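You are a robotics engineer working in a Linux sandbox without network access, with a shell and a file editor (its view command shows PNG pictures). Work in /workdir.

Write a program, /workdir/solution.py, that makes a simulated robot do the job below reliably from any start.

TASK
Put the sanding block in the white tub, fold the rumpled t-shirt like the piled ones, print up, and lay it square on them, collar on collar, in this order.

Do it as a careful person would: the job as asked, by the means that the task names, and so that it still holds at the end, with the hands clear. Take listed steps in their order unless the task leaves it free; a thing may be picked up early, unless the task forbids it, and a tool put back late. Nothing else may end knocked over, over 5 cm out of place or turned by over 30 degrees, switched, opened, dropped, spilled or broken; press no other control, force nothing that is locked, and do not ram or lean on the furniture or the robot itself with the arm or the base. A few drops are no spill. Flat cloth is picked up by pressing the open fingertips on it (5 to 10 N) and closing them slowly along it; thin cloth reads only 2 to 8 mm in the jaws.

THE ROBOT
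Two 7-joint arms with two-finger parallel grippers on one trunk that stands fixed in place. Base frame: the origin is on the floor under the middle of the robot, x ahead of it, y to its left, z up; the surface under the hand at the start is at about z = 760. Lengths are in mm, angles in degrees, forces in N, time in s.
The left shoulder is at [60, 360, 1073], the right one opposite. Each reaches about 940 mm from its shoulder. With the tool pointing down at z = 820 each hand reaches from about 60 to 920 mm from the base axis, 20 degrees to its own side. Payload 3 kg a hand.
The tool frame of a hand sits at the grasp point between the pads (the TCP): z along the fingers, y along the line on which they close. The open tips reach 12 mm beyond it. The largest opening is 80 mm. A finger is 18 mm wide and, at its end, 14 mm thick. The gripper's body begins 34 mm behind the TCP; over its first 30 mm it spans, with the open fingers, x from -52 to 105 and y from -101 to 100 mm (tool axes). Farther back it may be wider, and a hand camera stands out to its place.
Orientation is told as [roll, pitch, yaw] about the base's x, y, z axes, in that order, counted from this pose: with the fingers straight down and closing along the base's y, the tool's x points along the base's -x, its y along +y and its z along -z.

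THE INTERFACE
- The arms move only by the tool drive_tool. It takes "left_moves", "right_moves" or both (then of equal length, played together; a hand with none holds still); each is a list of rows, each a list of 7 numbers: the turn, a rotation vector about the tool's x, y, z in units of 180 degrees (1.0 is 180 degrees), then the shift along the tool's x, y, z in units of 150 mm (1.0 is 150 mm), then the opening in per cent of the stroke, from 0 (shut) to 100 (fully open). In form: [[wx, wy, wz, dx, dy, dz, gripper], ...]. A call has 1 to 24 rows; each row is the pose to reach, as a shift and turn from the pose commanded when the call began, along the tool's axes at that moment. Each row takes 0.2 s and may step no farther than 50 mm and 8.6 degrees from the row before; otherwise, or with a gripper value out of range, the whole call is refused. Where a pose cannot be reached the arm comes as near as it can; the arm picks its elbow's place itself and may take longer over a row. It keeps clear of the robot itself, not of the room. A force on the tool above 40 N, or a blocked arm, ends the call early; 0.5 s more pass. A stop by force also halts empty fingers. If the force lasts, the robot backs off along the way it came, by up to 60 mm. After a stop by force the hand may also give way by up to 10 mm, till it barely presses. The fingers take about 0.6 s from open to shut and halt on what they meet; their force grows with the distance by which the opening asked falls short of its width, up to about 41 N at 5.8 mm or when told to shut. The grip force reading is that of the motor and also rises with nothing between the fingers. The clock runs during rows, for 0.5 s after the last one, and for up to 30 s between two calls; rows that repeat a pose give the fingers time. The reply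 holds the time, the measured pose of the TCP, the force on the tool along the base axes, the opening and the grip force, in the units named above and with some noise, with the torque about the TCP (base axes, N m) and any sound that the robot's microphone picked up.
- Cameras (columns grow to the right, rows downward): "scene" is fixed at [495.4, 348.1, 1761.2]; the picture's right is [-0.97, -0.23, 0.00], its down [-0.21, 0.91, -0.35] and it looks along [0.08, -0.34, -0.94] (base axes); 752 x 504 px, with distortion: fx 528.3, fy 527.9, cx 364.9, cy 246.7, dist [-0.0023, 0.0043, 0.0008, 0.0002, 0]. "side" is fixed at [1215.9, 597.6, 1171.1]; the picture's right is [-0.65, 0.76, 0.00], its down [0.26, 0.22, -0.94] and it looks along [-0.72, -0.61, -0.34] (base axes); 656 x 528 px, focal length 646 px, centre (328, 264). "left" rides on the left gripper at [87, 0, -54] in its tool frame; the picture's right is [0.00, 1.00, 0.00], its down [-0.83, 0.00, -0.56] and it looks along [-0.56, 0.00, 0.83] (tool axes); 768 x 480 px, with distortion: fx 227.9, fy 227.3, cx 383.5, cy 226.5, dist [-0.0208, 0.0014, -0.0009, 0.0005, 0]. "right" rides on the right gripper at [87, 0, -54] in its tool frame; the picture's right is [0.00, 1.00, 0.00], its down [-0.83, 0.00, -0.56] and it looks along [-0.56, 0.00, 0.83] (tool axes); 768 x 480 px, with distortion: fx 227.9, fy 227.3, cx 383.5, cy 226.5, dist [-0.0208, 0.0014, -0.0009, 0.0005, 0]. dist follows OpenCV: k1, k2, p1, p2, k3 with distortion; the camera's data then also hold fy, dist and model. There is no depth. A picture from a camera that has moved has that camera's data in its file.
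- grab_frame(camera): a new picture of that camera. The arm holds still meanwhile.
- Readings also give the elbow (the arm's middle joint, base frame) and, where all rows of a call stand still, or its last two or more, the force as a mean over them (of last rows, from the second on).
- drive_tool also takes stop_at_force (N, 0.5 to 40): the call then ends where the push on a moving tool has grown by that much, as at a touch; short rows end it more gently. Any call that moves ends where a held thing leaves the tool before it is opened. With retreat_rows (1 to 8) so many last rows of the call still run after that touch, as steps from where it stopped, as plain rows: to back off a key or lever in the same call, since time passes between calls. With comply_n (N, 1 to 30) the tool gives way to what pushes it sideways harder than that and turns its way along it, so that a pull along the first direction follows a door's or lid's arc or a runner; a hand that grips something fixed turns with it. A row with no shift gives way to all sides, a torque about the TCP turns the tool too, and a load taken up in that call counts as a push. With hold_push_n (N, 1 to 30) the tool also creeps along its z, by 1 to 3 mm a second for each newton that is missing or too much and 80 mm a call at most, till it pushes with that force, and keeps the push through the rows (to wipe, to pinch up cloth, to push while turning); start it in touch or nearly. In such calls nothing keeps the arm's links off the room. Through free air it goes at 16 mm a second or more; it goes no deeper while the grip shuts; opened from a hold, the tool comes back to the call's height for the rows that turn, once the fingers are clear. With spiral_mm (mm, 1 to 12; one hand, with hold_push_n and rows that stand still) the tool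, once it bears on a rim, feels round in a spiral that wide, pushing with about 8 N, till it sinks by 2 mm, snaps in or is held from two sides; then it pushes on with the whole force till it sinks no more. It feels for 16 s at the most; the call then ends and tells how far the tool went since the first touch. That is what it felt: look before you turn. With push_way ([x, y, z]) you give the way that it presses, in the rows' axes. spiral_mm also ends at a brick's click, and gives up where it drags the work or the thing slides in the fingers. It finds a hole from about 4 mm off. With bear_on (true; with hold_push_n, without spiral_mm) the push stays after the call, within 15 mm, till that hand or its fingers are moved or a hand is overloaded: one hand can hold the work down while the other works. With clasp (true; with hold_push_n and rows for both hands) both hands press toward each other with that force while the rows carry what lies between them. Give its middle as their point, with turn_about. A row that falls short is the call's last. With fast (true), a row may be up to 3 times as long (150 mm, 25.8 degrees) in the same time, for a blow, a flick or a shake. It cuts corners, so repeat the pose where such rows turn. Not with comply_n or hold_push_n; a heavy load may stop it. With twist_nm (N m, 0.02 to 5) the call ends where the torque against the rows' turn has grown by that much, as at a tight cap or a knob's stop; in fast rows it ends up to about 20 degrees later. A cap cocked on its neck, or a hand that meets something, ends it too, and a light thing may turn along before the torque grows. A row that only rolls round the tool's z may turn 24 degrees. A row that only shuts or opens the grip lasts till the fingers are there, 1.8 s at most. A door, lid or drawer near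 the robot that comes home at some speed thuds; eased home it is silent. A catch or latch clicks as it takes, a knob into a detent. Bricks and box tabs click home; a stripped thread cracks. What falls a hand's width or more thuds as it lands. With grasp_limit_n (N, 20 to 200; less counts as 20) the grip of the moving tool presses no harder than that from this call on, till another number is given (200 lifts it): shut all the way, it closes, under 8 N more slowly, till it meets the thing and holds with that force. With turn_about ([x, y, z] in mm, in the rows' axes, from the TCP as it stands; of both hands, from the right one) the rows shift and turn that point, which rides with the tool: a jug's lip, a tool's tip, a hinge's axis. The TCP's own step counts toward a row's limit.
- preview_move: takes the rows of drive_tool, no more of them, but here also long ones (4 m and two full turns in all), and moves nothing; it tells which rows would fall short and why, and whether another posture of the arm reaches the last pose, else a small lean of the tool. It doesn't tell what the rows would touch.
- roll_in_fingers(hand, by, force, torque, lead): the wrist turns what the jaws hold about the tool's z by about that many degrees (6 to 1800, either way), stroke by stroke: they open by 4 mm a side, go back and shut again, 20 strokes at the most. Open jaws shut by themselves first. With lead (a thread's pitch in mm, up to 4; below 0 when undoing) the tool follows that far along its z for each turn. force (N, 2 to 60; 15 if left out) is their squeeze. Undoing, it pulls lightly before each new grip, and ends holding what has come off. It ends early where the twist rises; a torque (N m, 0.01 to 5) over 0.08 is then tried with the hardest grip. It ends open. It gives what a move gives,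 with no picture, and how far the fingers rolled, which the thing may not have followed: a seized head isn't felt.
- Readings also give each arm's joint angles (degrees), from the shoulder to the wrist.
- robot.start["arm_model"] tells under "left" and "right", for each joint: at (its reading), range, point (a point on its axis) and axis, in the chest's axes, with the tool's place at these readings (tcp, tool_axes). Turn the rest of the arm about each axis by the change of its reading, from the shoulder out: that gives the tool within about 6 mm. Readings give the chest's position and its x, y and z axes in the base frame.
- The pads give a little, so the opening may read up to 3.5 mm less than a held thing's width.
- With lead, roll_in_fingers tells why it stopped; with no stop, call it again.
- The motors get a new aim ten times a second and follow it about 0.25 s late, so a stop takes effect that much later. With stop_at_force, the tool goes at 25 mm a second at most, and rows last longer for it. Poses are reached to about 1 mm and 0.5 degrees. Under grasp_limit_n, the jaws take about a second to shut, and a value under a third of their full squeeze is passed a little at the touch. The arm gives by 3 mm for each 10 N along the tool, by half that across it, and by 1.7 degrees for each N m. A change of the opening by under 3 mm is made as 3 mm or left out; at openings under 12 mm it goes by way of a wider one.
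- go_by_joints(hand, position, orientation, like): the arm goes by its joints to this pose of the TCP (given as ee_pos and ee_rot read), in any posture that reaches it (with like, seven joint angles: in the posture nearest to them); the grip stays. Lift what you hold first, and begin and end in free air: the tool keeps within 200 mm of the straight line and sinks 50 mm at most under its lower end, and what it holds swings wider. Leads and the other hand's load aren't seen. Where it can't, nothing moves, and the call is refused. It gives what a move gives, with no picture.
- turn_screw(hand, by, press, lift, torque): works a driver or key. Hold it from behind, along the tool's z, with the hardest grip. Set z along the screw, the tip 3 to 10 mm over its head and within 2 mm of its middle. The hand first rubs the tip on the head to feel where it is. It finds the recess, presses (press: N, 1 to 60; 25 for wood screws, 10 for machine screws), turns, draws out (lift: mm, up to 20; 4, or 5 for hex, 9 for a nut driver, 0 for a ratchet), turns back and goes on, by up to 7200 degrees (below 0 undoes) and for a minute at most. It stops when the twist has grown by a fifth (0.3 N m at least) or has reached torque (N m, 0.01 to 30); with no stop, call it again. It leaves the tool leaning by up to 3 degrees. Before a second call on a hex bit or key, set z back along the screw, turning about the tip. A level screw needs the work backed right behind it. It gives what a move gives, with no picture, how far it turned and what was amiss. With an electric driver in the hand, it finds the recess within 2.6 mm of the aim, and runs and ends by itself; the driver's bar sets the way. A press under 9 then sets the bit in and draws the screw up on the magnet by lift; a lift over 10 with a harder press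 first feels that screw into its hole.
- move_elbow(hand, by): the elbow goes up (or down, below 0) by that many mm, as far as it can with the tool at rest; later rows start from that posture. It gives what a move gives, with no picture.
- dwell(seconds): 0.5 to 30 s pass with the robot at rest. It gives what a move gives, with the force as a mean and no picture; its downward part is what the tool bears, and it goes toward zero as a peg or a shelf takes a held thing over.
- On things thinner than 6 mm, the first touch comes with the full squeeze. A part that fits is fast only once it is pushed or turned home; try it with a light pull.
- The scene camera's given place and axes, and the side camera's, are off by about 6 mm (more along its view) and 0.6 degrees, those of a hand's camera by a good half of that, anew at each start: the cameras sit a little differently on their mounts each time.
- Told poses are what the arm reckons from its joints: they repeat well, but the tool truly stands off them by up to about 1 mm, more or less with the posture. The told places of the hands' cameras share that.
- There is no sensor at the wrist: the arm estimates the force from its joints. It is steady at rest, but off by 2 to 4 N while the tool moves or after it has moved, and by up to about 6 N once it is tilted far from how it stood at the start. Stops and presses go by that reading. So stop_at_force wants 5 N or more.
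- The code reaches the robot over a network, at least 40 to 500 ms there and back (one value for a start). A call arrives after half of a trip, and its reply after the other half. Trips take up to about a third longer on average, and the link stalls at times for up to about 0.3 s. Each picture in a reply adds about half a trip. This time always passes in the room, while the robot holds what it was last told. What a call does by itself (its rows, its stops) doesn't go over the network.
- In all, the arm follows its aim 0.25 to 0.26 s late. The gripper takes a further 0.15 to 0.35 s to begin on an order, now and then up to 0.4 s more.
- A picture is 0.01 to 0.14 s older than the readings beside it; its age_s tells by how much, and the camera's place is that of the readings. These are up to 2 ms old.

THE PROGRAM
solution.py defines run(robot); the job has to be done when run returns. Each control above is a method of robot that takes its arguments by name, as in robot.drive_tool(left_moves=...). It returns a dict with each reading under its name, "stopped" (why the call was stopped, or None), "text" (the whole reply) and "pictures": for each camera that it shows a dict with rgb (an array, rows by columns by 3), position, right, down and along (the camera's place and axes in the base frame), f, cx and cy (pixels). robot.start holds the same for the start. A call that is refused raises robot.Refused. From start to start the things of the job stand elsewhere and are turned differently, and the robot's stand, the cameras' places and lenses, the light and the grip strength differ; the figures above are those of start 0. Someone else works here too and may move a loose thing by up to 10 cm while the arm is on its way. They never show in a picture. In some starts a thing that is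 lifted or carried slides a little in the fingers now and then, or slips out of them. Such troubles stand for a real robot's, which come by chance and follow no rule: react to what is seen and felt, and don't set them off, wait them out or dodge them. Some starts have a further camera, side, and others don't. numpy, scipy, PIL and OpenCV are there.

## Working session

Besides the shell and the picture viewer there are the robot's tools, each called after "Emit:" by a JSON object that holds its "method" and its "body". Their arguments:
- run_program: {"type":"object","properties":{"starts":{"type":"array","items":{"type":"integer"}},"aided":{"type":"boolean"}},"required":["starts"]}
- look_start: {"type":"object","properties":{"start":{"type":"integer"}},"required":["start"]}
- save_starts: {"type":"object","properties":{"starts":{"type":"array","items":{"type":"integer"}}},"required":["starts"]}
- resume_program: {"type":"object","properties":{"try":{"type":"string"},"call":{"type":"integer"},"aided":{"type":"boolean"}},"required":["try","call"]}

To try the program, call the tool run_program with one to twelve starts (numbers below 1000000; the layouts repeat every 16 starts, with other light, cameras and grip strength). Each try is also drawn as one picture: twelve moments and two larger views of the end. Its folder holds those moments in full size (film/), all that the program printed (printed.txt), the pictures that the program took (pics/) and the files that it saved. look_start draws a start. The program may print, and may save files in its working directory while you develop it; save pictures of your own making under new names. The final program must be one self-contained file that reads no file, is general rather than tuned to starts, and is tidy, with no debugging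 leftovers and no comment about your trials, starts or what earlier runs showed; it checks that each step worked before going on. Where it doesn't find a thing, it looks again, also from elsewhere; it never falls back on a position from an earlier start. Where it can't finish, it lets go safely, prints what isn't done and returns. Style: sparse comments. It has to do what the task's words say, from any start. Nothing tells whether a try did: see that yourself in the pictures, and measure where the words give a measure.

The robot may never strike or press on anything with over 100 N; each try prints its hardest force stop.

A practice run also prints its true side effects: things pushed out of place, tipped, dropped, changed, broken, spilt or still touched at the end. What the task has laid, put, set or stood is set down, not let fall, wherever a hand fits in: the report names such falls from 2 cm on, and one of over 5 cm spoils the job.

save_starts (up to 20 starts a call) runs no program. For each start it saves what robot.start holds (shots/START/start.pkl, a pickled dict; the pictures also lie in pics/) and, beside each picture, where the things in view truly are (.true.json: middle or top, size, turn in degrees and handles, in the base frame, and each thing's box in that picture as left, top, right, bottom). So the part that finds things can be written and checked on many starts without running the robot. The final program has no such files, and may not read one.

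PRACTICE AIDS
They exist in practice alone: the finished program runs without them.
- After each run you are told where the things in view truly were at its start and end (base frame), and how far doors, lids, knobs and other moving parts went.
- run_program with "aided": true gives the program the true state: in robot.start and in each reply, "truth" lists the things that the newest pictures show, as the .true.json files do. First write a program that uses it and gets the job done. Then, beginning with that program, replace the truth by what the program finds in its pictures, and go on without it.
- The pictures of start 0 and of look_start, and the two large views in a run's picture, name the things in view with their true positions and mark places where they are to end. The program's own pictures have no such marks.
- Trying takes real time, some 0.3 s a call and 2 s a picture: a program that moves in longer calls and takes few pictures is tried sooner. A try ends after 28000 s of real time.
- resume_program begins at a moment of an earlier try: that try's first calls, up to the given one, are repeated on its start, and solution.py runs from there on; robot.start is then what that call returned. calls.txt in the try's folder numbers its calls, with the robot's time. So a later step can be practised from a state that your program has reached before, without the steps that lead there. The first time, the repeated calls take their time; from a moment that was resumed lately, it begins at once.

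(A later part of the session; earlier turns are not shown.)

```bash
cd /workdir; cat src/c_arm.py; cat src/c_plan.py
```

```text
# The arms' joints, followed the way the robot moves them, to foresee where elbows and forearms go.

RADII = np.array([100] * 2 + [62] * 2 + [58] * 6 + [35] * 4 + [52] * 2 + [50] * 4 + [33] * 3)


class Linkage:
    def __init__(self, start, h):
        model, chest = start["arm_model"][h], np.array(start["chest position"])
        self.home = np.radians(model["at"])
        self.limits = np.radians(model["range"]).T
        self.axis = np.array([unit(a) for a in model["axis"]])
        self.point, self.tcp = np.array(model["point"]) + chest, np.array(model["tcp"]) + chest
        self.tool = Rotation.from_matrix(np.transpose(model["tool_axes"])).as_matrix()

    def pose(self, q):
        """The TCP, the tool's axes, and each joint's axis and a point on it."""
        turn, shift, axis, point = np.eye(3), np.zeros(3), [], []
        for a, p, angle in zip(self.axis, self.point, q - self.home):
            axis.append(turn @ a)
            point.append(turn @ p + shift)
            turn = turn @ cv2.Rodrigues(a * angle)[0]
            shift = point[-1] - turn @ p
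        return turn @ self.tcp + shift, turn @ self.tool, np.array(axis), np.array(point)

    def follow(self, q, s, free=1.0):
        """The joints after a short step to a state."""
        goal = axes(s)
        for _ in range(2):
            tcp, tool, axis, point = self.pose(q)
            jacobian = np.vstack([np.cross(axis, tcp - point).T / 1000, axis.T]) * free
            error = np.r_[(s[:3] - tcp) / 1000, cv2.Rodrigues(goal @ tool.T)[0][:, 0]]
            q = q + jacobian.T @ np.linalg.solve(jacobian @ jacobian.T + 1e-5 * np.eye(6), error)
        return q

    def posture(self, s, roll):
        """The joints for a state, with the elbow up and the upper arm rolled by that much."""
        q, first = self.home.copy(), state(self.tcp, self.tcp[2], 0, 0)
        for k in np.r_[np.linspace(0.1, 1, 10), 1]:
            q[2] = self.home[2] + k * (np.radians(roll) - self.home[2])
            q = self.follow(q, first + k * (s - first), np.arange(7) != 2)
        return q

    def balls(self, q):
        """Centres of the balls, of the RADII, that cover the arm and its hand."""
        tcp, tool, axis, point = self.pose(q)
        shoulder, upper, elbow, wrist = point[[0, 2, 3, 4]]
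        fore = axis[4] * np.sign(axis[4] @ (wrist - elbow))
        return np.array([shoulder, shoulder - [0, 0, 130]]
                        + [shoulder + (upper - shoulder) * t for t in (0.4, 0.7)]
                        + [elbow + axis[3] * d for d in (-58, 0, 58)]
                        + [wrist - fore * d for d in (320, 260, 210)]
                        + [wrist - fore * d + axis[5] * 80 for d in (200, 150, 100, 50)]
                        + [wrist + axis[5] * d for d in (0, 75)]
                        + [tcp - tool[:, 2] * d for d in (130, 180, 230, 260)]
                        + [tcp + tool @ p for p in ((0, 69, -80), (0, -69, -80), (75, 0, -72))])

    def track(self, q, states):
        """The joints at each of these states, from those at the first."""
        track = [q]
        for before, s in zip(states, states[1:]):
            track.append(self.follow(track[-1], s) if gap(before, s) else track[-1])
        return np.array(track)

    def course(self, states, wall, present=None):
        """The posture in which to begin these states (None for the present one), and the balls along them."""
        options = []
        for roll in [None] * (present is not None) + [0, 10, -10, 22, -22, 40, -40]:
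            track = self.track(present if roll is None else self.posture(states[0], roll), states)
            balls = np.array([self.balls(q) for q in track])
            beyond = np.degrees(np.maximum(self.limits[0] - track, track - self.limits[1])).max()
            faults = (np.degrees(np.abs(track)[:, 2].max()) - 28, 3 * (beyond + 4), 3 * (wall + 24 - (balls[..., 1] - RADII).min()))
            cost = np.maximum(faults, 0).sum() + 8 * (roll is not None)
            options.append((cost, None if roll is None else track[0], balls))
            if cost <= 8:
                break
        return min(options, key=lambda o: o[0])[1:]


# Planning. The robot keeps clear only of its own arms, so every path is checked here.

GRIPPER = (((-33, 33), (-102, 102), (-130, -34)),  # body
           ((-53, 108), (-30, 30), (-100, -42)),  # camera and plug
           ((-55, 55), (-55, 55), (-300, -130)))  # wrist

Wish = namedtuple("Wish", "xy closing slack opening lean floor", defaults=(LEVEL, TABLE))


def skin(box, spacing=22):
    ticks = [np.linspace(lo, hi, 2 + int((hi - lo) / spacing)) for lo, hi in box]
    points = np.array(list(itertools.product(*ticks)))
    return points[(points[:, :, None] == np.array(box)).any((1, 2))]


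SKIN = np.vstack([skin(box) for box in GRIPPER])


def distance_to_box(points, box):
    low, high = np.array(box, float).T
    out = np.maximum(low - points, points - high)
    return (np.linalg.norm(np.maximum(out, 0), axis=1) + np.minimum(out.max(1), 0)).min()


def between_hands(a, b):
    if gap(a[:2], b[:2]) > 330:
        return 100.0
    points = (a[:3] + SKIN @ axes(a).T - b[:3]) @ axes(b)
    return min(distance_to_box(points, box) for box in GRIPPER)


def stretch(h, s):
    """How far the arm's wrist is from its shoulder."""
    z = axes(s)[:, 2]
    wrist = s[:3] - 207 * z - SHOULDER[h]
    return gap(wrist, 88 * unit(wrist - (wrist @ z) * z))


def twist(h, s):
    """How far the hand is turned outward from the line of its arm."""
    return SIDE[h] * (s[3] - angle_of(s[:3] - 207 * axes(s)[:, 2] - SHOULDER[h]))


def reaching(h, s, level=False):
    """The nearest state in reach, or None; with level the yaw stays and both tips stay at one height."""
    out = unit(s[:2] - SHOULDER[h][:2]) if stretch(h, s) > 450 else way(180)
    if level:
        out = way(s[3]) * np.sign(way(s[3]) @ out)
    for degrees in range(0, 50 if level else 62, 2):
        leant = s.copy()
        leant[4:6] += leaning(out, degrees)
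        if 222 < stretch(h, leant) < 709:
            excess = twist(h, leant) - np.clip(twist(h, leant), -192, 104)
            leant[3] -= SIDE[h] * excess
            return None if level and excess else leant
    return None


def eased(start, legs, step):
    """The legs as short steps, each brought into reach; None if that cannot be done."""
    rows = [{h: reaching(h, s) for h, s in row.items()} for row in cut(start, legs, step, repeat=False)]
    return None if any(s is None for row in rows for s in row.values()) else rows


def aloft(at):
    """Legs that take the hands up over everything on the table, and apart if they are close."""
    farther = max(HANDS, key=lambda h: at[h][0]) if abs(at["left"][0] - at["right"][0]) > 150 else None
    high = {h: changed(s, z=max(s[2], CRUISE + 80 * (h == farther))) for h, s in at.items()}
    spread = unit(at["left"][:2] - at["right"][:2]) * max(0, 70 - between_hands(*high.values())) * 0.6
    return [high, {h: changed(s, xy=s[:2] + SIDE[h] * spread) for h, s in high.items()}]


def yaws(h, wanted, slack=0, step=15):
    """Yaws that the wrist may take, with how far each is from closing the wanted way."""
    turns = [wrap(wanted, 180) + half + d for half in (-360, -180, 0, 180, 360) for d in range(-slack, slack + 1, step)]
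    return [(yaw, abs(wrap(yaw - wanted, 180))) for yaw in turns if -250 < SIDE[h] * yaw < 130]


class Room:
    """Where the table, the tub and the pile are."""

    def __init__(self, table, tub, pile, linkage):
        self.near, self.right, self.back = table
        self.wall = self.right - 26
        self.tub, self.pile, self.linkage = tub, pile, linkage

    def solids(self, hollow):
        x, y = TUB[0] / 2, TUB[1] / 2
        high = (0, TABLE + TUB[2])
        walls = [((-x, x), (-y, -y + 6), high), ((-x, x), (y - 6, y), high), ((-x, -x + 6), (-y, y), high), ((x - 6, x), (-y, y), high)]
        yield from ((*self.tub, box) for box in (walls if hollow else [((-x, x), (-y, y), high)]))
        yield *self.pile, ((-110, 115), (-98, 98), (0, TABLE + PILE[2]))
        yield np.zeros(2), 0, ((self.back - 12, 2000), (-2000, self.right + 510), (0, TABLE + 255))  # drying box
        yield np.zeros(2), 0, ((self.back - 48, 2000), (self.right + 140, self.right + 275), (0, TABLE + 200))  # its handle
        yield np.zeros(2), 0, ((-1000, 2000), (-2000, self.wall), (0, 3000))

    def clearance(self, s, hollow=False):
        points = s[:3] + SKIN @ axes(s).T
        least = points[:, 2].min() - TABLE
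        for centre, yaw, box in self.solids(hollow):
            flat = (points[:, :2] - centre) @ np.array([way(yaw), across(way(yaw))]).T
            least = min(least, distance_to_box(np.column_stack([flat, points[:, 2]]), box))
        return least

    def risk(self, h, path, hollow=False):
        """Zero for a path of one hand with room to spare, infinite for one that cannot be taken."""
        rows = eased({h: path[0]}, [{h: s} for s in path], 45)
        if rows is None:
            return np.inf
        least = 20.0
        for row in [{h: path[0]}, *rows]:
            least = min(least, self.clearance(row[h], hollow))
            if least < 4:
                return np.inf
        return 3 * (20 - least)

    def margin(self, start, legs):
        """How far the arms can stay from each other and from the wall along the legs."""
        rows = eased(start, legs, 45)
        if rows is None:
            return -np.inf
        rows = [start] + [{**start, **row} for row in rows]
        hands = min(between_hands(row["left"], row["right"]) for row in rows)
        if hands < 0:
            return hands
        left, right = (self.linkage[h].course([row[h] for row in rows], self.wall)[1] for h in HANDS)
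        apart = np.linalg.norm(left[:, :, None] - right[:, None], axis=3) - RADII - RADII[:, None]
        return min(hands, apart.min() + 20, (right[..., 1] - RADII).min() - self.wall - 4)

    def pinches(self, h, wish, onward):
        """Safe (cost, path) pairs for one hand, each starting with a pinch."""
        options = []
        for yaw, off in yaws(h, wish.closing - 90, wish.slack):
            for extra in (0, 12, -12):
                s = state(wish.xy, wish.floor + 12, yaw, wish.opening, leaning(way(yaw), extra) + wish.lean)
                if (s := reaching(h, s, level=True)) is not None:
                    options.append((off / 3 + abs(yaw) / 30 + np.linalg.norm(s[4:6]), s))
        found = []
        for cost, s in sorted(options, key=lambda o: o[0]):
            path = [s] + onward(h, s)
            if (risk := self.risk(h, path)) < np.inf:
                found.append((cost + risk + self.risk(h, path[:1]), path))
            if len(found) == 12:
                break
        return found

    def plans(self, wishes, onward):
        """Legs that begin with the pinches wished for, best first."""
        choices = itertools.product(*(self.pinches(h, wish, onward) for h, wish in wishes.items()))
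        queue = sorted((sum(c[0] for c in choice), k, len(wishes) == 1, [dict(zip(wishes, leg)) for leg in zip(*(c[1] for c in choice))])
                       for k, choice in enumerate(choices))
        while queue:
            cost, k, checked, legs = heapq.heappop(queue)
            if checked:
                yield legs
            elif (margin := self.margin(legs[0], legs)) > 3:
                heapq.heappush(queue, (cost + 2 * max(0, 20 - margin), k, True, legs))

    def top(self):
        """The part of the table on which the shirt can lie, with a margin over the edge."""
        x, y = GRID[..., 0], GRID[..., 1]
        return (x > self.near - 90) & (x < self.back + 20) & (y > self.right - 20) & (y < self.pile[0][1] + 200)
```

```bash
cd /workdir; sed -n 1,290p src/d_job.py
```

```text
PARKING = {"left": ((380, 360, 1130), (300, 640, 1130)), "right": ((380, -360, 1130), (560, -390, 1130), (420, -370, 1350))}


class Job:
    def __init__(self, robot):
        self.arms = Arms(robot)
        self.room = None
        self.picked = {}
        self.stacked = False

    def note(self, *words):  #DEV
        a = self.arms  #DEV
        show = lambda w: np.round(w).astype(int).tolist() if isinstance(w, (float, np.ndarray)) else [show(x) for x in w] if isinstance(w, (tuple, list)) else w  #DEV
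        log("[%.0f]" % a.last["time"], *[show(w) for w in words])  #DEV

    def status(self, tag):  #DEV
        a = self.arms  #DEV
        self.note(tag, *["%s%s w%.1f" % (h[0], str(np.round(a.at[h][:6]).astype(int).tolist()).replace(" ", ""), a.width(h)) for h in HANDS if a.at[h][6] < 79])  #DEV

    # Moving about

    def follow(self, *legs, step=45.0):
        rows = eased(self.arms.at, legs, step)
        if rows is None:
            raise Trouble("a path leads out of reach")
        if self.room and rows and "right" in rows[0]:
            right = self.arms.linkage["right"]
            track = right.track(self.arms.joints("right"), [row["right"] for row in [self.arms.at, *rows]])
            tight = [(right.balls(q)[:, 1] - RADII).min() < self.room.wall + 16 for q in track[1:]]
            if any(tight):
                log("{wall}", end=" ")  #DEV
                self.arms.move(*rows[:tight.index(True)])
                rows = rows[tight.index(True):]
                self.settle(rows)
        self.arms.move(*rows)

    def settle(self, legs):
        """Sets the elbows so that the arms get through these legs upright and clear of the wall."""
        arms = self.arms
        rows = [dict(arms.at)] + [{**arms.at, **row} for row in eased(arms.at, legs, 45) or []]
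        for h in HANDS:
            posture, _ = arms.linkage[h].course([row[h] for row in rows], self.room.wall, arms.joints(h))
            if posture is not None:
                log("{%s %.0f>%.0f}" % (h[0], np.degrees(arms.joints(h)[2]), np.degrees(posture[2])), end=" ")  #DEV
                arms.swivel(h, posture)

    def travel(self, goals, onward=(), least=0):
        """Takes empty hands to their goals, ready for the onward legs; a hand without a goal stands back."""
        arms, room = self.arms, self.room
        leave, options = aloft(arms.at), []
        apart = {h: state((460, 260 * SIDE[h]), TABLE + 280, 0, 80) for h in HANDS}
        for ends in itertools.product(*([goals[h]] if h in goals else [state(p, p[2], 0, 80) for p in PARKING[h]] for h in HANDS)):
            end = dict(zip(HANDS, ends))
            over, high = aloft(end)[::-1]
            there = room.margin(over, [high, end, *onward])
            for middle in ([over], [apart, over]) if there > 0 else ():
                margin = min(there, room.margin(leave[-1], middle))
                options.append((margin - 2 * len(options), margin, middle, [high, end]))
                if margin >= min(there, 20):
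                    break
            if options and options[-1][1] >= 20:
                break
        _, margin, middle, descent = max(options, key=lambda o: o[0], default=(0, -1, None, None))
        if margin < 20: log("{m%.0f}" % margin, end=" ")  #DEV
        if margin < least:
            raise Blocked("the arms have no room for that move")
        try:
            self.follow(*leave)
            self.settle(middle)
            self.follow(*middle)
            self.settle([*descent, *onward])
            self.follow(*descent)
        except Trouble as trouble:
            log("BLOCKED", trouble)  #DEV
            raise Blocked(trouble) from None

    def approach(self, plans, up=70):
        """Hovers over the start of the first plan that the arms have room for, and returns its legs."""
        early, late = itertools.tee(plans)
        for least, tried in ((10, itertools.islice(early, 4)), (0, itertools.islice(late, 8))):
            for legs in tried:
                with suppress(Blocked):
                    self.travel({h: changed(s, up=up) for h, s in legs[0].items()}, legs, least)
                    return legs
        raise Blocked("the hands cannot get there")

    def overhead(self, xy, height=360, hands=HANDS):
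        """A view of a place from above."""
        def pose(h):
            poses = [state((xy[0] + 40 - 7 * (20 - tilt), xy[1]), TABLE + height, 0, 80, leaning((-1, 0), tilt)) for tilt in (20, 12, 4, -4)]
            return next((s for s in poses if stretch(h, s) < 700), poses[-1])

        (h,) = self.approach(([{h: pose(h)}] for h in hands[::1 if xy[1] > 60 else -1]), up=0)[0]
        return self.arms.look(h)

    def survey(self):
        table = tub = pile = None
        for x, y, height, tilt in ((480, 215, 520, 17), (600, 260, 400, 10), (430, 180, 580, 17), (520, 300, 330, 0)):
            self.follow({h: state((x, y * SIDE[h]), TABLE + height, 0, 80, leaning((-1, 0), tilt)) for h in HANDS})
            views = {h: self.arms.look(h) for h in HANDS}
            table = table or find_table(views["right"])
            if table:
                region = (GRID[..., 0] > table[0]) & (GRID[..., 0] < table[2] + 100) & (GRID[..., 1] > table[1] + 450)
                for view in views.values():
                    tub, pile = tub or find_tub(view, region), pile or find_pile(view, region)
                self.note("survey", table, tub, pile)  #DEV
                if tub and pile:
                    self.room = Room(table, tub, pile, self.arms.linkage)
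                    return views["right"]
        raise Trouble("the table, the tub and the pile were not all found")

    def holds(self, h):
        return self.arms.at[h][6] == 0 and self.arms.width(h) > 1.45

    def let_go(self, brush=LEVEL, opening=22):
        """Opens the shut hands and lifts them, first brushing the pinched edge flat."""
        at = {h: changed(s, opening=opening) for h, s in self.arms.at.items() if s[6] < opening}
        if at:
            self.arms.go(at)
            self.follow({h: changed(s, xy=s[:2] + brush, up=5) for h, s in at.items()},
                        {h: changed(s, xy=s[:2] + 1.5 * brush, up=50) for h, s in at.items()}, step=16)

    def free_hands(self):
        """After a mishap, puts back what the hands still hold and lifts them."""
        arms = self.arms
        arms.take(arms.robot.dwell(seconds=1.0))
        back = {h: changed(s, opening=0) for h, s in self.picked.items() if arms.at[h][6] == 0}
        rigid = any(arms.width(h) > 20 for h in back)
        if any(self.holds(h) for h in back):
            high = {h: max(arms.at[h][2], s[2] + min(200, gap(s[:2], arms.at[h][:2]))) for h, s in back.items()}
            with suppress(Trouble):
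                self.follow({h: changed(arms.at[h], z=z) for h, z in high.items()},
                            {h: changed(s, z=high[h]) for h, s in back.items()},
                            {h: changed(s, up=40) for h, s in back.items()}, step=25)
                arms.go({h: changed(s, up=0 if rigid else 22) for h, s in back.items()}, stop_at_force=7)
        self.let_go(opening=80 if rigid else 30)

    # The sanding block

    def block_path(self, h, block, spots):
        """Pick and place states that keep the block level, for the best of the (place, yaw, height) spots."""
        centre, yaw, size = block
        z = TABLE + size[2] - 11

        def cost(s):
            near = reaching(h, s, level=True)
            return np.inf if near is None or gap(near, s) > 0 else self.room.risk(h, [changed(s, up=100), s], hollow=True)

        options = []
        for tilt, (grip_yaw, _) in itertools.product(range(-18, 19, 6), yaws(h, yaw)):
            pick = state(centre, z, grip_yaw, min(80, size[1] + 25), leaning(way(grip_yaw), tilt))
            base = cost(pick) + abs(tilt)
            for rank, (xy, spot_yaw, rise) in enumerate(spots if base < np.inf else []):
                place = state(xy, z + rise, spot_yaw, 0, leaning(way(spot_yaw), tilt))
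                options.append((base + cost(place) + rank + abs(grip_yaw - spot_yaw) / 30, pick, place))
        best = min(options, key=lambda o: o[0], default=(np.inf,))
        return best[1:] if best[0] < np.inf else None

    def tub_spots(self):
        centre, yaw = self.room.tub
        yaw = wrap(yaw + 90, 180)
        return [(centre + way(yaw) * d, yaw, 4) for d in (24, 16, 8)]

    def relay_spots(self, view):
        """Free places where the right hand can leave the block for the left."""
        taken = morph(view.cloth(TABLE + 5), cv2.MORPH_DILATE, 150)
        room = self.room
        places = [np.array([x, y]) for x in np.arange(room.near + 100, room.back - 80, 40) for y in np.arange(-260, 60, 40)]
        places = [p for p in places if not sample(taken, p[None])[0] and room.clearance(state(p, TIP, -30, 80)) > 30]
        places.sort(key=lambda p: gap(p, SHOULDER["left"][:2]))
        return [(p, angle_of(p - SHOULDER["left"][:2]), 0) for p in places[:4]]

    def grip_block(self, h, block, spots):
        """Picks the block up; returns the state in which to set it down."""
        arms = self.arms
        for _ in range(4):
            path = self.block_path(h, block, spots)
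            if path is None:
                raise Trouble("the block is out of reach")
            self.travel({h: changed(path[0], up=75)}, [{h: changed(s, z=CRUISE)} for s in path])
            seen = find_block(arms.look(h), self.room.top())
            self.note("block", block[:2], "close", seen and seen[:2])  #DEV
            if seen is None:
                raise Trouble("the block is no longer where it was")
            moved, block = gap(seen[0], block[0]) > 12 or abs(wrap(seen[1] - block[1], 180)) > 12, seen
            if not moved:
                break
        path = self.block_path(h, block, spots)
        if moved or path is None:
            raise Trouble("the block does not stay in reach")
        pick, place = path
        if abs(pick[3] - arms.at[h][3]) > 30:
            self.travel({h: changed(pick, up=75)})
        arms.move({h: changed(pick, up=40)}, {h: pick}, step=15)
        arms.go({h: changed(pick, opening=0)})
        self.picked = {h: pick}
        self.status("block gripped")  #DEV
        if abs(arms.width(h) - block[2][1] + 2) > 6:
            arms.go({h: changed(arms.at[h], opening=80)})
            raise Trouble("the fingers did not close on the block")
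        self.follow({h: changed(pick, z=CRUISE + 10, opening=0)}, step=30)
        return place

    def over_tub(self, h, place):
        """Checks from above where the tub is; returns the state that sets the held block into it."""
        room = self.room
        for back, height in ((50, 250), (110, 330)):
            self.follow({h: changed(place, xy=room.tub[0] - [back, 0], z=TABLE + height)}, step=35)
            tub = find_tub(self.arms.look(h), np.linalg.norm(GRID - room.tub[0], axis=2) < 330)
            self.note("tub close", tub)  #DEV
            if tub:
                room.tub = tub
                break
        tilt = -place[4:6] @ across(way(place[3]))
        options = [reaching(h, state(xy, place[2], yaw, 0, leaning(way(yaw), tilt))) for xy, yaw, _ in self.tub_spots()]
        return max((s for s in options if s is not None), key=lambda s: room.clearance(s, hollow=True), default=place)

    def set_block(self, h, place):
        """Lowers the held block till it touches, and lets go only if that is at the right height."""
        arms = self.arms
        self.follow({h: changed(place, z=CRUISE + 10)}, {h: changed(place, up=30)}, step=25)
        stopped = arms.go({h: changed(place, up=-8)}, stop_at_force=6)
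        self.status("block down %s" % (stopped or "")[:30])  #DEV
        if arms.at[h][2] > place[2] + 14:
            raise Trouble("the block met something on the way down")
        arms.go({h: changed(arms.at[h], opening=min(80, arms.width(h) + 18))})
        self.follow({h: changed(arms.at[h], z=CRUISE)}, step=30)

    def put_block(self, view):
        room = self.room
        for attempt in range(8):
            block = find_block(view, room.top() | filled(rectangle(*room.tub, *TUB[:2])))
            if block is None:
                view = self.overhead((room.near + 250, room.right + 300 * (1 + attempt % 3)), 420)
                continue
            offset = (block[0] - room.tub[0]) @ np.array([way(room.tub[1]), across(way(room.tub[1]))]).T
            if (np.abs(offset) < np.array(TUB[:2]) / 2 - 20).all():
                return
            try:
                if self.block_path("left", block, self.tub_spots()):
                    place = self.grip_block("left", block, self.tub_spots())
                    self.set_block("left", self.over_tub("left", place))
                    view = self.overhead(room.tub[0] - [110, 0], hands=["left"])
                else:
                    self.set_block("right", self.grip_block("right", block, self.relay_spots(view)))
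                    view = self.arms.look("right")
            except Trouble as trouble:
                print("block:", trouble)
                self.free_hands()
                view = self.overhead(block[0], 420)
        raise Trouble("the sanding block is not in the tub")

    # Laying the shirt out

    def shirt(self, near=None, z=TABLE + 5):
        """An overhead view with the whole shirt in it, and its outline."""
        room = self.room
        middle = np.array([room.near + 220, room.right + 420])
        for xy, height in ((middle if near is None else near, 360), (middle, 480), (middle + [60, 200], 480), (middle - [0, 150], 480)):
            try:
                view = self.overhead(xy, height)
            except Blocked:
                continue
            pile = view.shadow(rectangle(*room.pile, PILE[0] + 36, PILE[1] + 30), TABLE + 9, TABLE + PILE[2], z)
            outline = find_shirt(view, room.top() & ~filled(pile), z)
            if outline is not None:
                return view, outline
        raise Trouble("the shirt is not in sight")

    def pinch(self, wishes, onward, outline=None):
        """Pinches the cloth where a close look shows it; returns the legs to follow and how far each pinch was shifted."""
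        arms = self.arms
        goals, *legs = self.approach(self.room.plans(wishes, onward))
        shifts = {h: find_shift(arms.look(h), s[:2], wishes[h].floor, outline) for h, s in goals.items()}
        self.note("shift", *shifts.values())  #DEV
        if any(shift is None for shift in shifts.values()):
            raise Trouble("the shirt has moved")
        self.picked = {h: changed(s, xy=s[:2] + shifts[h]) for h, s in goals.items()}
        empty = self.picked
        for wider in (0, 10, 20):
            arms.move({h: changed(s, up=10, opening=s[6] + wider) for h, s in empty.items()}, step=25)
            still = {h: arms.at[h] for h in empty}
            arms.go(*[still] * 3, {h: changed(s, opening=0) for h, s in still.items()}, hold_push_n=7)
            self.status("pinched")  #DEV
            empty = {h: s for h, s in self.picked.items() if not self.holds(h)}
            if not empty:
                return legs, shifts
            arms.move({h: changed(arms.at[h], up=12) for h in empty})
```

```bash
cd /workdir; sed -n 290,525p src/d_job.py; cat tools/dev.py tools/run_full.py tools/mk.sh tools/ed.py
```

```text
            arms.move({h: changed(arms.at[h], up=12) for h in empty})
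        raise Trouble("a pinch took no cloth")

    def carry(self, legs, step):
        """Follows the legs with pinched cloth, and makes sure that it came along."""
        self.follow(*legs, step=step)
        if any(self.arms.width(h) < 0.8 for h in legs[0]):
            raise Trouble("the cloth slipped from a hand")

    def drag(self, xy, floor=TABLE):
        """Lifts the shirt by one place and drags it down to the left, across the middle of the table."""
        room = self.room
        h, first = ("left", 330) if xy[1] > -60 else ("right", 170)
        path = ((first, 470), (first, 400), (540, 30))
        legs, _ = self.pinch({h: Wish(xy, 90, 90, 50, floor=floor)}, lambda h, s: [changed(s, z=TABLE + 380, opening=0)] + [
            state((room.near + 200, room.right + y), TABLE + z, s[3], 0) for y, z in path])
        self.follow(*legs, step=35)
        self.let_go()

    def spread(self, outline, tips):
        """Lifts the shirt by two tips, the first in the left hand, pulls them apart and drags it down flat."""
        arms, room = self.arms, self.room
        tips = dict(zip(HANDS, tips))
        grips = {h: grip_point(outline, tips[h], 17) for h in HANDS}

        def held(h, x, z, span):
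            return state((room.near + x, room.right + 410 + SIDE[h] * span / 2), TABLE + z, 0, 0)

        span = max(gap(*tips.values()), 290)
        legs, _ = self.pinch({h: Wish(xy, angle_of(out), 90, 42) for h, (xy, out) in grips.items()},
                             lambda h, s: [changed(s, up=120, opening=0), held(h, 200, 440, span)])
        self.carry(legs[:1], 35)
        self.carry(legs[1:], 35)
        stopped = arms.go({h: held(h, 200, 440, 560) for h in HANDS}, stop_at_force=7)
        span = gap(arms.at["left"][:2], arms.at["right"][:2]) - 20
        self.status("taut %.0f %s" % (span + 20, (stopped or "")[30:60]))  #DEV
        path = ((200, 440), (400, 340), (420, 300), (390, 250), (120, 30))
        self.follow(*[{h: held(h, x, z, span) for h in HANDS} for x, z in path], step=35)
        self.let_go()

    def hang_by_hem(self, outline, hem, flip):
        """Lifts the shirt by the corners of its hem and drags it down flat, collar toward the robot."""
        room, frame = self.room, hem_frame(hem)
        facing = -1 if flip else 1
        points = {h: frame.at(15, facing * SIDE[h] * (gap(*hem) / 2 - 12)) for h in HANDS}
        span = np.clip(gap(*points.values()), 262, 282)
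        y = min(room.tub[0][1] - TUB[0] / 2 - 255, room.pile[0][1] - 385)
        x = np.clip(750, room.near + 385, room.near + 408)

        def onward(h, s):
            turn = s[3] - wrap(frame.heading + 180 * flip)
            path = ((280, 480), (370, 470), (370, 430), (335, 370), (80, 70), (0, 20))
            return [changed(s, up=40, opening=0), changed(s, xy=s[:2] + 60 * frame.u, up=190, opening=0)] + [
                state((x - back, y + SIDE[h] * span / 2), TABLE + z, turn, 0) for back, z in path]

        legs, _ = self.pinch({h: Wish(points[h], frame.heading + 90, 90, 30) for h in HANDS}, onward, outline)
        self.carry(legs[:2], 30)
        self.follow(*legs[2:], step=30)
        self.let_go()

    def lay_out(self, near=None):
        """Spreads the shirt out face down; returns its frame and outline."""
        hangs, spreads, blocked = 0, 0, False
        for _ in range(30):
            view, outline = self.shirt(near)
            near = None
            hem = find_hem(view, outline)
            frame = hem and hem_frame(hem)
            whole = hem and frame.of(outline)[0].max() > 340
            face_up = whole and (view.berries(TABLE + 5) & inside(outline)).sum() * CELL ** 2 > 500
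            flat = whole and hangs and not face_up and lies_flat(outline, hem)
            self.note("lay_out", hem, frame and frame.heading, "up" if face_up else "", "FLAT" if flat else "")  #DEV
            if flat:
                return flat, outline
            try:
                if blocked:
                    self.drag(middle_of(outline))
                    hangs = spreads = 0
                elif not hem or hangs >= 2 and not whole:
                    self.spread(outline, tips_of(outline, far=spreads % 4 > 0))
                    hangs, spreads = 0, spreads + 1
                elif face_up and abs(wrap(frame.heading)) < 55:
                    self.spread(outline, (sleeve_tip(outline, frame, -1), hem[0]))
                    hangs = 0
                elif hangs >= 2:
                    self.spread(outline, [sleeve_tip(outline, frame, side) for side in (1, -1)])
                    hangs = 0
                else:
                    self.hang_by_hem(outline, hem, bool(face_up or abs(wrap(frame.heading)) > 110))
                    hangs, spreads = hangs + 1, 0
                blocked = False
            except Trouble as trouble:
                print("spreading:", trouble)
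                log("trouble:", trouble)  #DEV
                blocked = isinstance(trouble, Blocked) and not blocked
                self.free_hands()
        raise Trouble("the shirt could not be spread out")

    # Folding

    def fold(self, wishes, ends, brush, outline):
        """Pinches the cloth and takes it over an arch to the ends, each (place, height, lean, sway)."""
        def onward(h, s):
            xy, z, lean, sway = ends[h]
            return arch(s, state(xy, TABLE + z, s[3], 0, lean), 0.42 * gap(xy, s[:2]), sway)

        legs, shifts = self.pinch(wishes, onward, outline)
        self.follow(*[{h: changed(s, xy=s[:2] + shifts[h]) for h, s in leg.items()} for leg in legs], step=24)
        self.status("folded")  #DEV
        self.let_go(brush)

    def fold_side(self, frame, outline, side):
        """Folds one side onto the back, then whatever of it still lies out; returns the new outline."""
        own, other = HANDS[::side]
        hem_line, sleeve_line = np.median(edge_of(outline, frame, side, 105, 205)) - [65, 48]
        for attempt in range(4):
            edge = edge_of(outline, frame, side, 25, 405)
            self.note("edge", edge, frame.of(find_neck(outline, frame)))  #DEV
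            crease = edge[[9, 10, 18]].max()
            u, v = sleeve_of(outline, frame, side, 0.55 if attempt == 0 else 0)
            wishes, ends = {}, {}
            if edge[0] > hem_line + 25:
                wishes[own] = Wish(frame.at(25, side * (edge[0] - 10)), frame.heading + 90, 30, 26)
                ends[own] = (frame.at(25, side * (2 * hem_line - edge[0] + 10)), 22, LEVEL, LEVEL)
            h = other if wishes else own
            if v > sleeve_line + 45:
                wishes[h] = Wish(frame.at(u - 8, side * (v - 11)), frame.heading + 90, 90, 28)
                ends[h] = (frame.at(u - 8, side * (2 * sleeve_line - v + 11)), 32, LEVEL, leaning(side * frame.v, 18))
            elif v > crease + 16 and not wishes:
                wishes[h] = Wish(frame.at(u, side * max(crease + 20, v - 8)), frame.heading, 15, 36)
                ends[h] = (frame.at(u, side * (2 * crease - v - 20)), 38, LEVEL, LEVEL)
            if not wishes or attempt == 3:
                break
            self.fold(wishes, ends, -20 * side * frame.v, outline)
            _, outline = self.shirt()
        if wishes or edge[:-1].min() < 68 or edge.max() > 122:
            raise Trouble("a side did not fold straight")
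        return outline

    def fold_hem(self, frame, outline):
        """Folds the lower half of the strip onto the upper one."""
        u, v = frame.of(outline)
        wishes, ends = {}, {}
        for h in HANDS:
            out = SIDE[h] * max(66, edge_of(outline, frame, SIDE[h], 20, 20)[0] - 18)
            edge = u[np.abs(v - out) < 8].min()
            wishes[h] = Wish(frame.at(edge + 12, out), frame.heading, 45, 36, leaning(frame.u, 4))
            ends[h] = (frame.at(u.max() - 92 - edge, out), 50, leaning(-frame.v, 15 * (h == "left")), LEVEL)
        self.fold(wishes, ends, 8 * frame.u, outline)

    def pat(self, spots, floor, heading, opening):
        """Presses the cloth flat with the fingertips."""
        paths = []
        for h, turn in itertools.product(HANDS, (0, 90, -90)):
            states = [reaching(h, state(xy, floor + 12, heading + turn, opening), level=True) for xy in spots]
            if all(s is not None for s in states):
                paths.append((max(np.linalg.norm(s[4:6]) - SIDE[h] * s[1] / 30 for s in states) + abs(turn) / 10, h, states))
        with suppress(Blocked):
            legs = self.approach([{h: s} for s in states] for _, h, states in sorted(paths, key=lambda p: p[0]))
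            stopped = self.arms.go(*[{h: changed(s, up=up)} for leg in legs for h, s in leg.items() for up in (36, 36, 0, 0, 36)], step=48)
            self.status("patted %s" % stopped)  #DEV
            self.follow({h: changed(self.arms.at[h], up=40) for h in legs[0]})

    def fold_shirt(self, frame, outline):
        """Folds the flat shirt; returns the outline of the packet."""
        for side in (-1, 1):
            outline = self.fold_side(frame, outline, side)
        self.pat([frame.at(u, 0) for u in (360, 325, 290, 255)], TABLE + 8, frame.heading, 72)
        self.fold_hem(frame, outline)
        _, outline = self.shirt(frame.at(300, 0), TABLE + 15)
        u, _ = frame.of(outline)
        edges = np.array([edge_of(outline, frame, side, u.min() + 20, u.max() - 35) for side in (1, -1)])
        width, bulge = np.median(edges, axis=1).sum(), (edges.max(1) - np.median(edges, axis=1)).max()
        self.note("packet", u.min(), np.ptp(u), edges); tshirt(self)  #DEV
        if not (198 < np.ptp(u) < 250 and 165 < width < 214 and bulge < 16):
            raise Trouble("the folded shirt is out of shape")
        return outline

    # Stacking

    def stack(self, frame, outline):
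        """Lifts the folded shirt by its closed end, drags it down onto the pile and checks how it lies."""
        room = self.room
        above = room.pile[0]
        before = self.overhead(above, 340, ["left"])
        room.pile = find_pile(before, np.linalg.norm(GRID - above, axis=2) < 260) or room.pile
        self.note("pile", room.pile)  #DEV
        u, v = frame.of(outline)
        sides = v[u < u.min() + 70].max(), v[u < u.min() + 70].min()
        middle, half = np.mean(sides), (sides[0] - sides[1]) / 2 - 22
        ends = {h: u[np.abs(v - middle - SIDE[h] * half) < 8].min() for h in HANDS}
        pile = Frame(Frame(*room.pile).at(-6, -3), room.pile[1] - 1)
        last = 38 - (u.max() - np.mean([*ends.values()])) / 2

        def onward(h, s):
            turn = s[3] + wrap(pile.heading - frame.heading)
            lift = [state(s[:2] + d * frame.u, TABLE + z, s[3], 0) for d, z in ((10, 80), (50, 170), (80, 250), (80, 320))]
            return lift + [state(pile.at(-d, SIDE[h] * half), TABLE + PILE[2] + z, turn, 0)
                           for d, z in ((112, 275), (112, 195), (50, 170), (last + 45, 110), (last, 32))]

        wishes = {h: Wish(frame.at(ends[h] + 12, middle + SIDE[h] * half), frame.heading, 30, 48, leaning(frame.u, 5)) for h in HANDS}
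        legs, _ = self.pinch(wishes, onward, outline)
        self.carry(legs[:1], 30)
        self.carry(legs[1:5], 30)
        self.stacked = True
        self.follow(*legs[5:], step=30)
        self.status("laid")  #DEV
        self.let_go(18 * pile.u, 32)
        self.pat([pile.at(u, v * (-1) ** k) for k, u in enumerate((90, 50, 10, -30)) for v in (44, -44)], TABLE + PILE[2] + 10, pile.heading, 30)

        after = self.overhead(above, 340, ["left"])
        shift = print_shift(before, after, room.pile)
        found = blobs(morph(after.cloth(TABLE + PILE[2] + 8), cv2.MORPH_OPEN, 6) & (np.linalg.norm(GRID - pile.origin, axis=2) < 170), 20000)
        reach = np.abs(pile.of(found[0])).max(1) if found else None
        self.note("on pile", shift, reach); tshirt(self)  #DEV
        if shift is None or reach is None or (np.abs(np.add(shift, (15, 0, 0))) > (24, 24, 10)).any() or (reach > (136, 116)).any():
            raise Trouble("the shirt does not lie square on the pile")

    def put_shirt(self, view):
        room = self.room
        found = blobs(view.cloth(TABLE + 20) & room.top() & (GRID[..., 1] < room.pile[0][1] - 110), 10000)
        near = found[0].mean(0) if found else None
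        for _ in range(4):
            try:
                if self.stacked:
                    self.drag(room.pile[0] - [30, 40], TABLE + PILE[2] + 8)
                    self.stacked = False
                frame, outline = self.lay_out(near)
                return self.stack(frame, self.fold_shirt(frame, outline))
            except Trouble as trouble:
                print("shirt:", trouble)
                log("TROUBLE", trouble)  #DEV
                if STOP: raise  #DEV
                self.free_hands()
                near = None
        raise Trouble("the shirt could not be folded and stacked neatly")


def dev_job(robot, n):
    LAY={0:((901,-226),(816,253,-90),(519,337,-92)),1:((851,-176),(741,289,-89),(466,380,-90)),2:((751,-176),(663,292,-92),(369,390,-89)),3:((851,-226),(745,255,-90),(467,303,-87)),4:((901,-226),(795,255,-90),(515,327,-85)),5:((751,-276),(650,198,-88),(369,226,-87)),6:((751,-276),(660,198,-87),(369,170,-87)),7:((851,-176),(745,305,-90),(469,358,-89)),8:((751,-176),(654,299,-90),(361,336,-89)),9:((851,-276),(758,199,-89),(473,224,-88)),10:((751,-176),(647,288,-90),(373,357,-90)),11:((851,-276),(745,205,-90),(464,281,-91)),12:((951,-176),(853,301,-91),(563,344,-88)),13:((951,-176),(845,305,-90),(567,382,-87)),14:((951,-176),(845,298,-88),(568,312,-90)),15:((751,-176),(646,295,-87),(364,362,-91))}
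    d,t,p=LAY[n%16]
    job=Job(robot)
    job.room=Room((d[0]-548,d[1]-342,d[0]),(np.array(t[:2],float),t[2]),(np.array(p[:2],float)-[11,3],p[2]+90),job.arms.linkage)
    for h in HANDS:
        if job.arms.width(h)<12: job.arms.at[h][6]=0
    return job

def side(robot):
    try: robot.grab_frame(camera="side")
    except Exception: pass

def tshirt(job):
    for t in job.arms.last.get("truth",[]):
        if t["name"]=="yellow t-shirt": log("TRUE", str({k:np.round(v).astype(int).tolist() for k,v in t.items() if k in("corners","own_corners","top_z","neck")}).replace(" ",""))


class Logged:
    def __init__(self, robot):
        import pickle
        self._r, self._log, self._p = robot, [], pickle
        self.start, self.Refused = robot.start, robot.Refused
        self._add("start", {}, robot.start)

    def _add(self, name, kw, reply):
        with open("log.pkl", "ab") as f:
            self._p.dump((name, kw, {k: v for k, v in reply.items() if k != "pictures"}), f)

    def __getattr__(self, name):
        def call(**kw):
            reply = getattr(self._r, name)(**kw)
            self._add(name, kw, reply)
            return reply
        return call


def guarded(body):
    def run(robot):
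        try:
            body(Logged(robot))
        except Exception as e:
            import traceback
            log(traceback.format_exc()); print("FAILED", repr(e)[:150])
    return run

STOP = False


def corners(job, frame, tag=""):
    for t in job.arms.last.get("truth", []):
        if t["name"] == "yellow t-shirt":
            P = np.array(t["own_corners"] + [t["neck"]])
            log(tag, str(np.column_stack([*frame.of(P[:, :2]), P[:, 2]]).round().astype(int).tolist()).replace(" ", ""), t["top_z"])

STOP = True

@guarded
def run(robot):
    job = Job(robot)
    view = job.survey()
    job.put_block(view)
    job.put_shirt(view)
    side(robot)
#!/bin/bash
cd /workdir; cat src/[a-y]_*.py tools/dev.py - > solution.py; python3 -m py_compile solution.py
def sub(f,a,b,n=1):
    s=open(f).read(); assert a in s,(f,a); open(f,'w').write(s.replace(a,b,n))
def between(f,a,b,new):
    s=open(f).read(); i=s.index(a); j=s.index(b,i+1) if b else len(s); open(f,'w').write(s[:i]+new+s[j:])
A,B,C,D='src/a_base.py','src/b_vis.py','src/c_plan.py','src/d_job.py'
```

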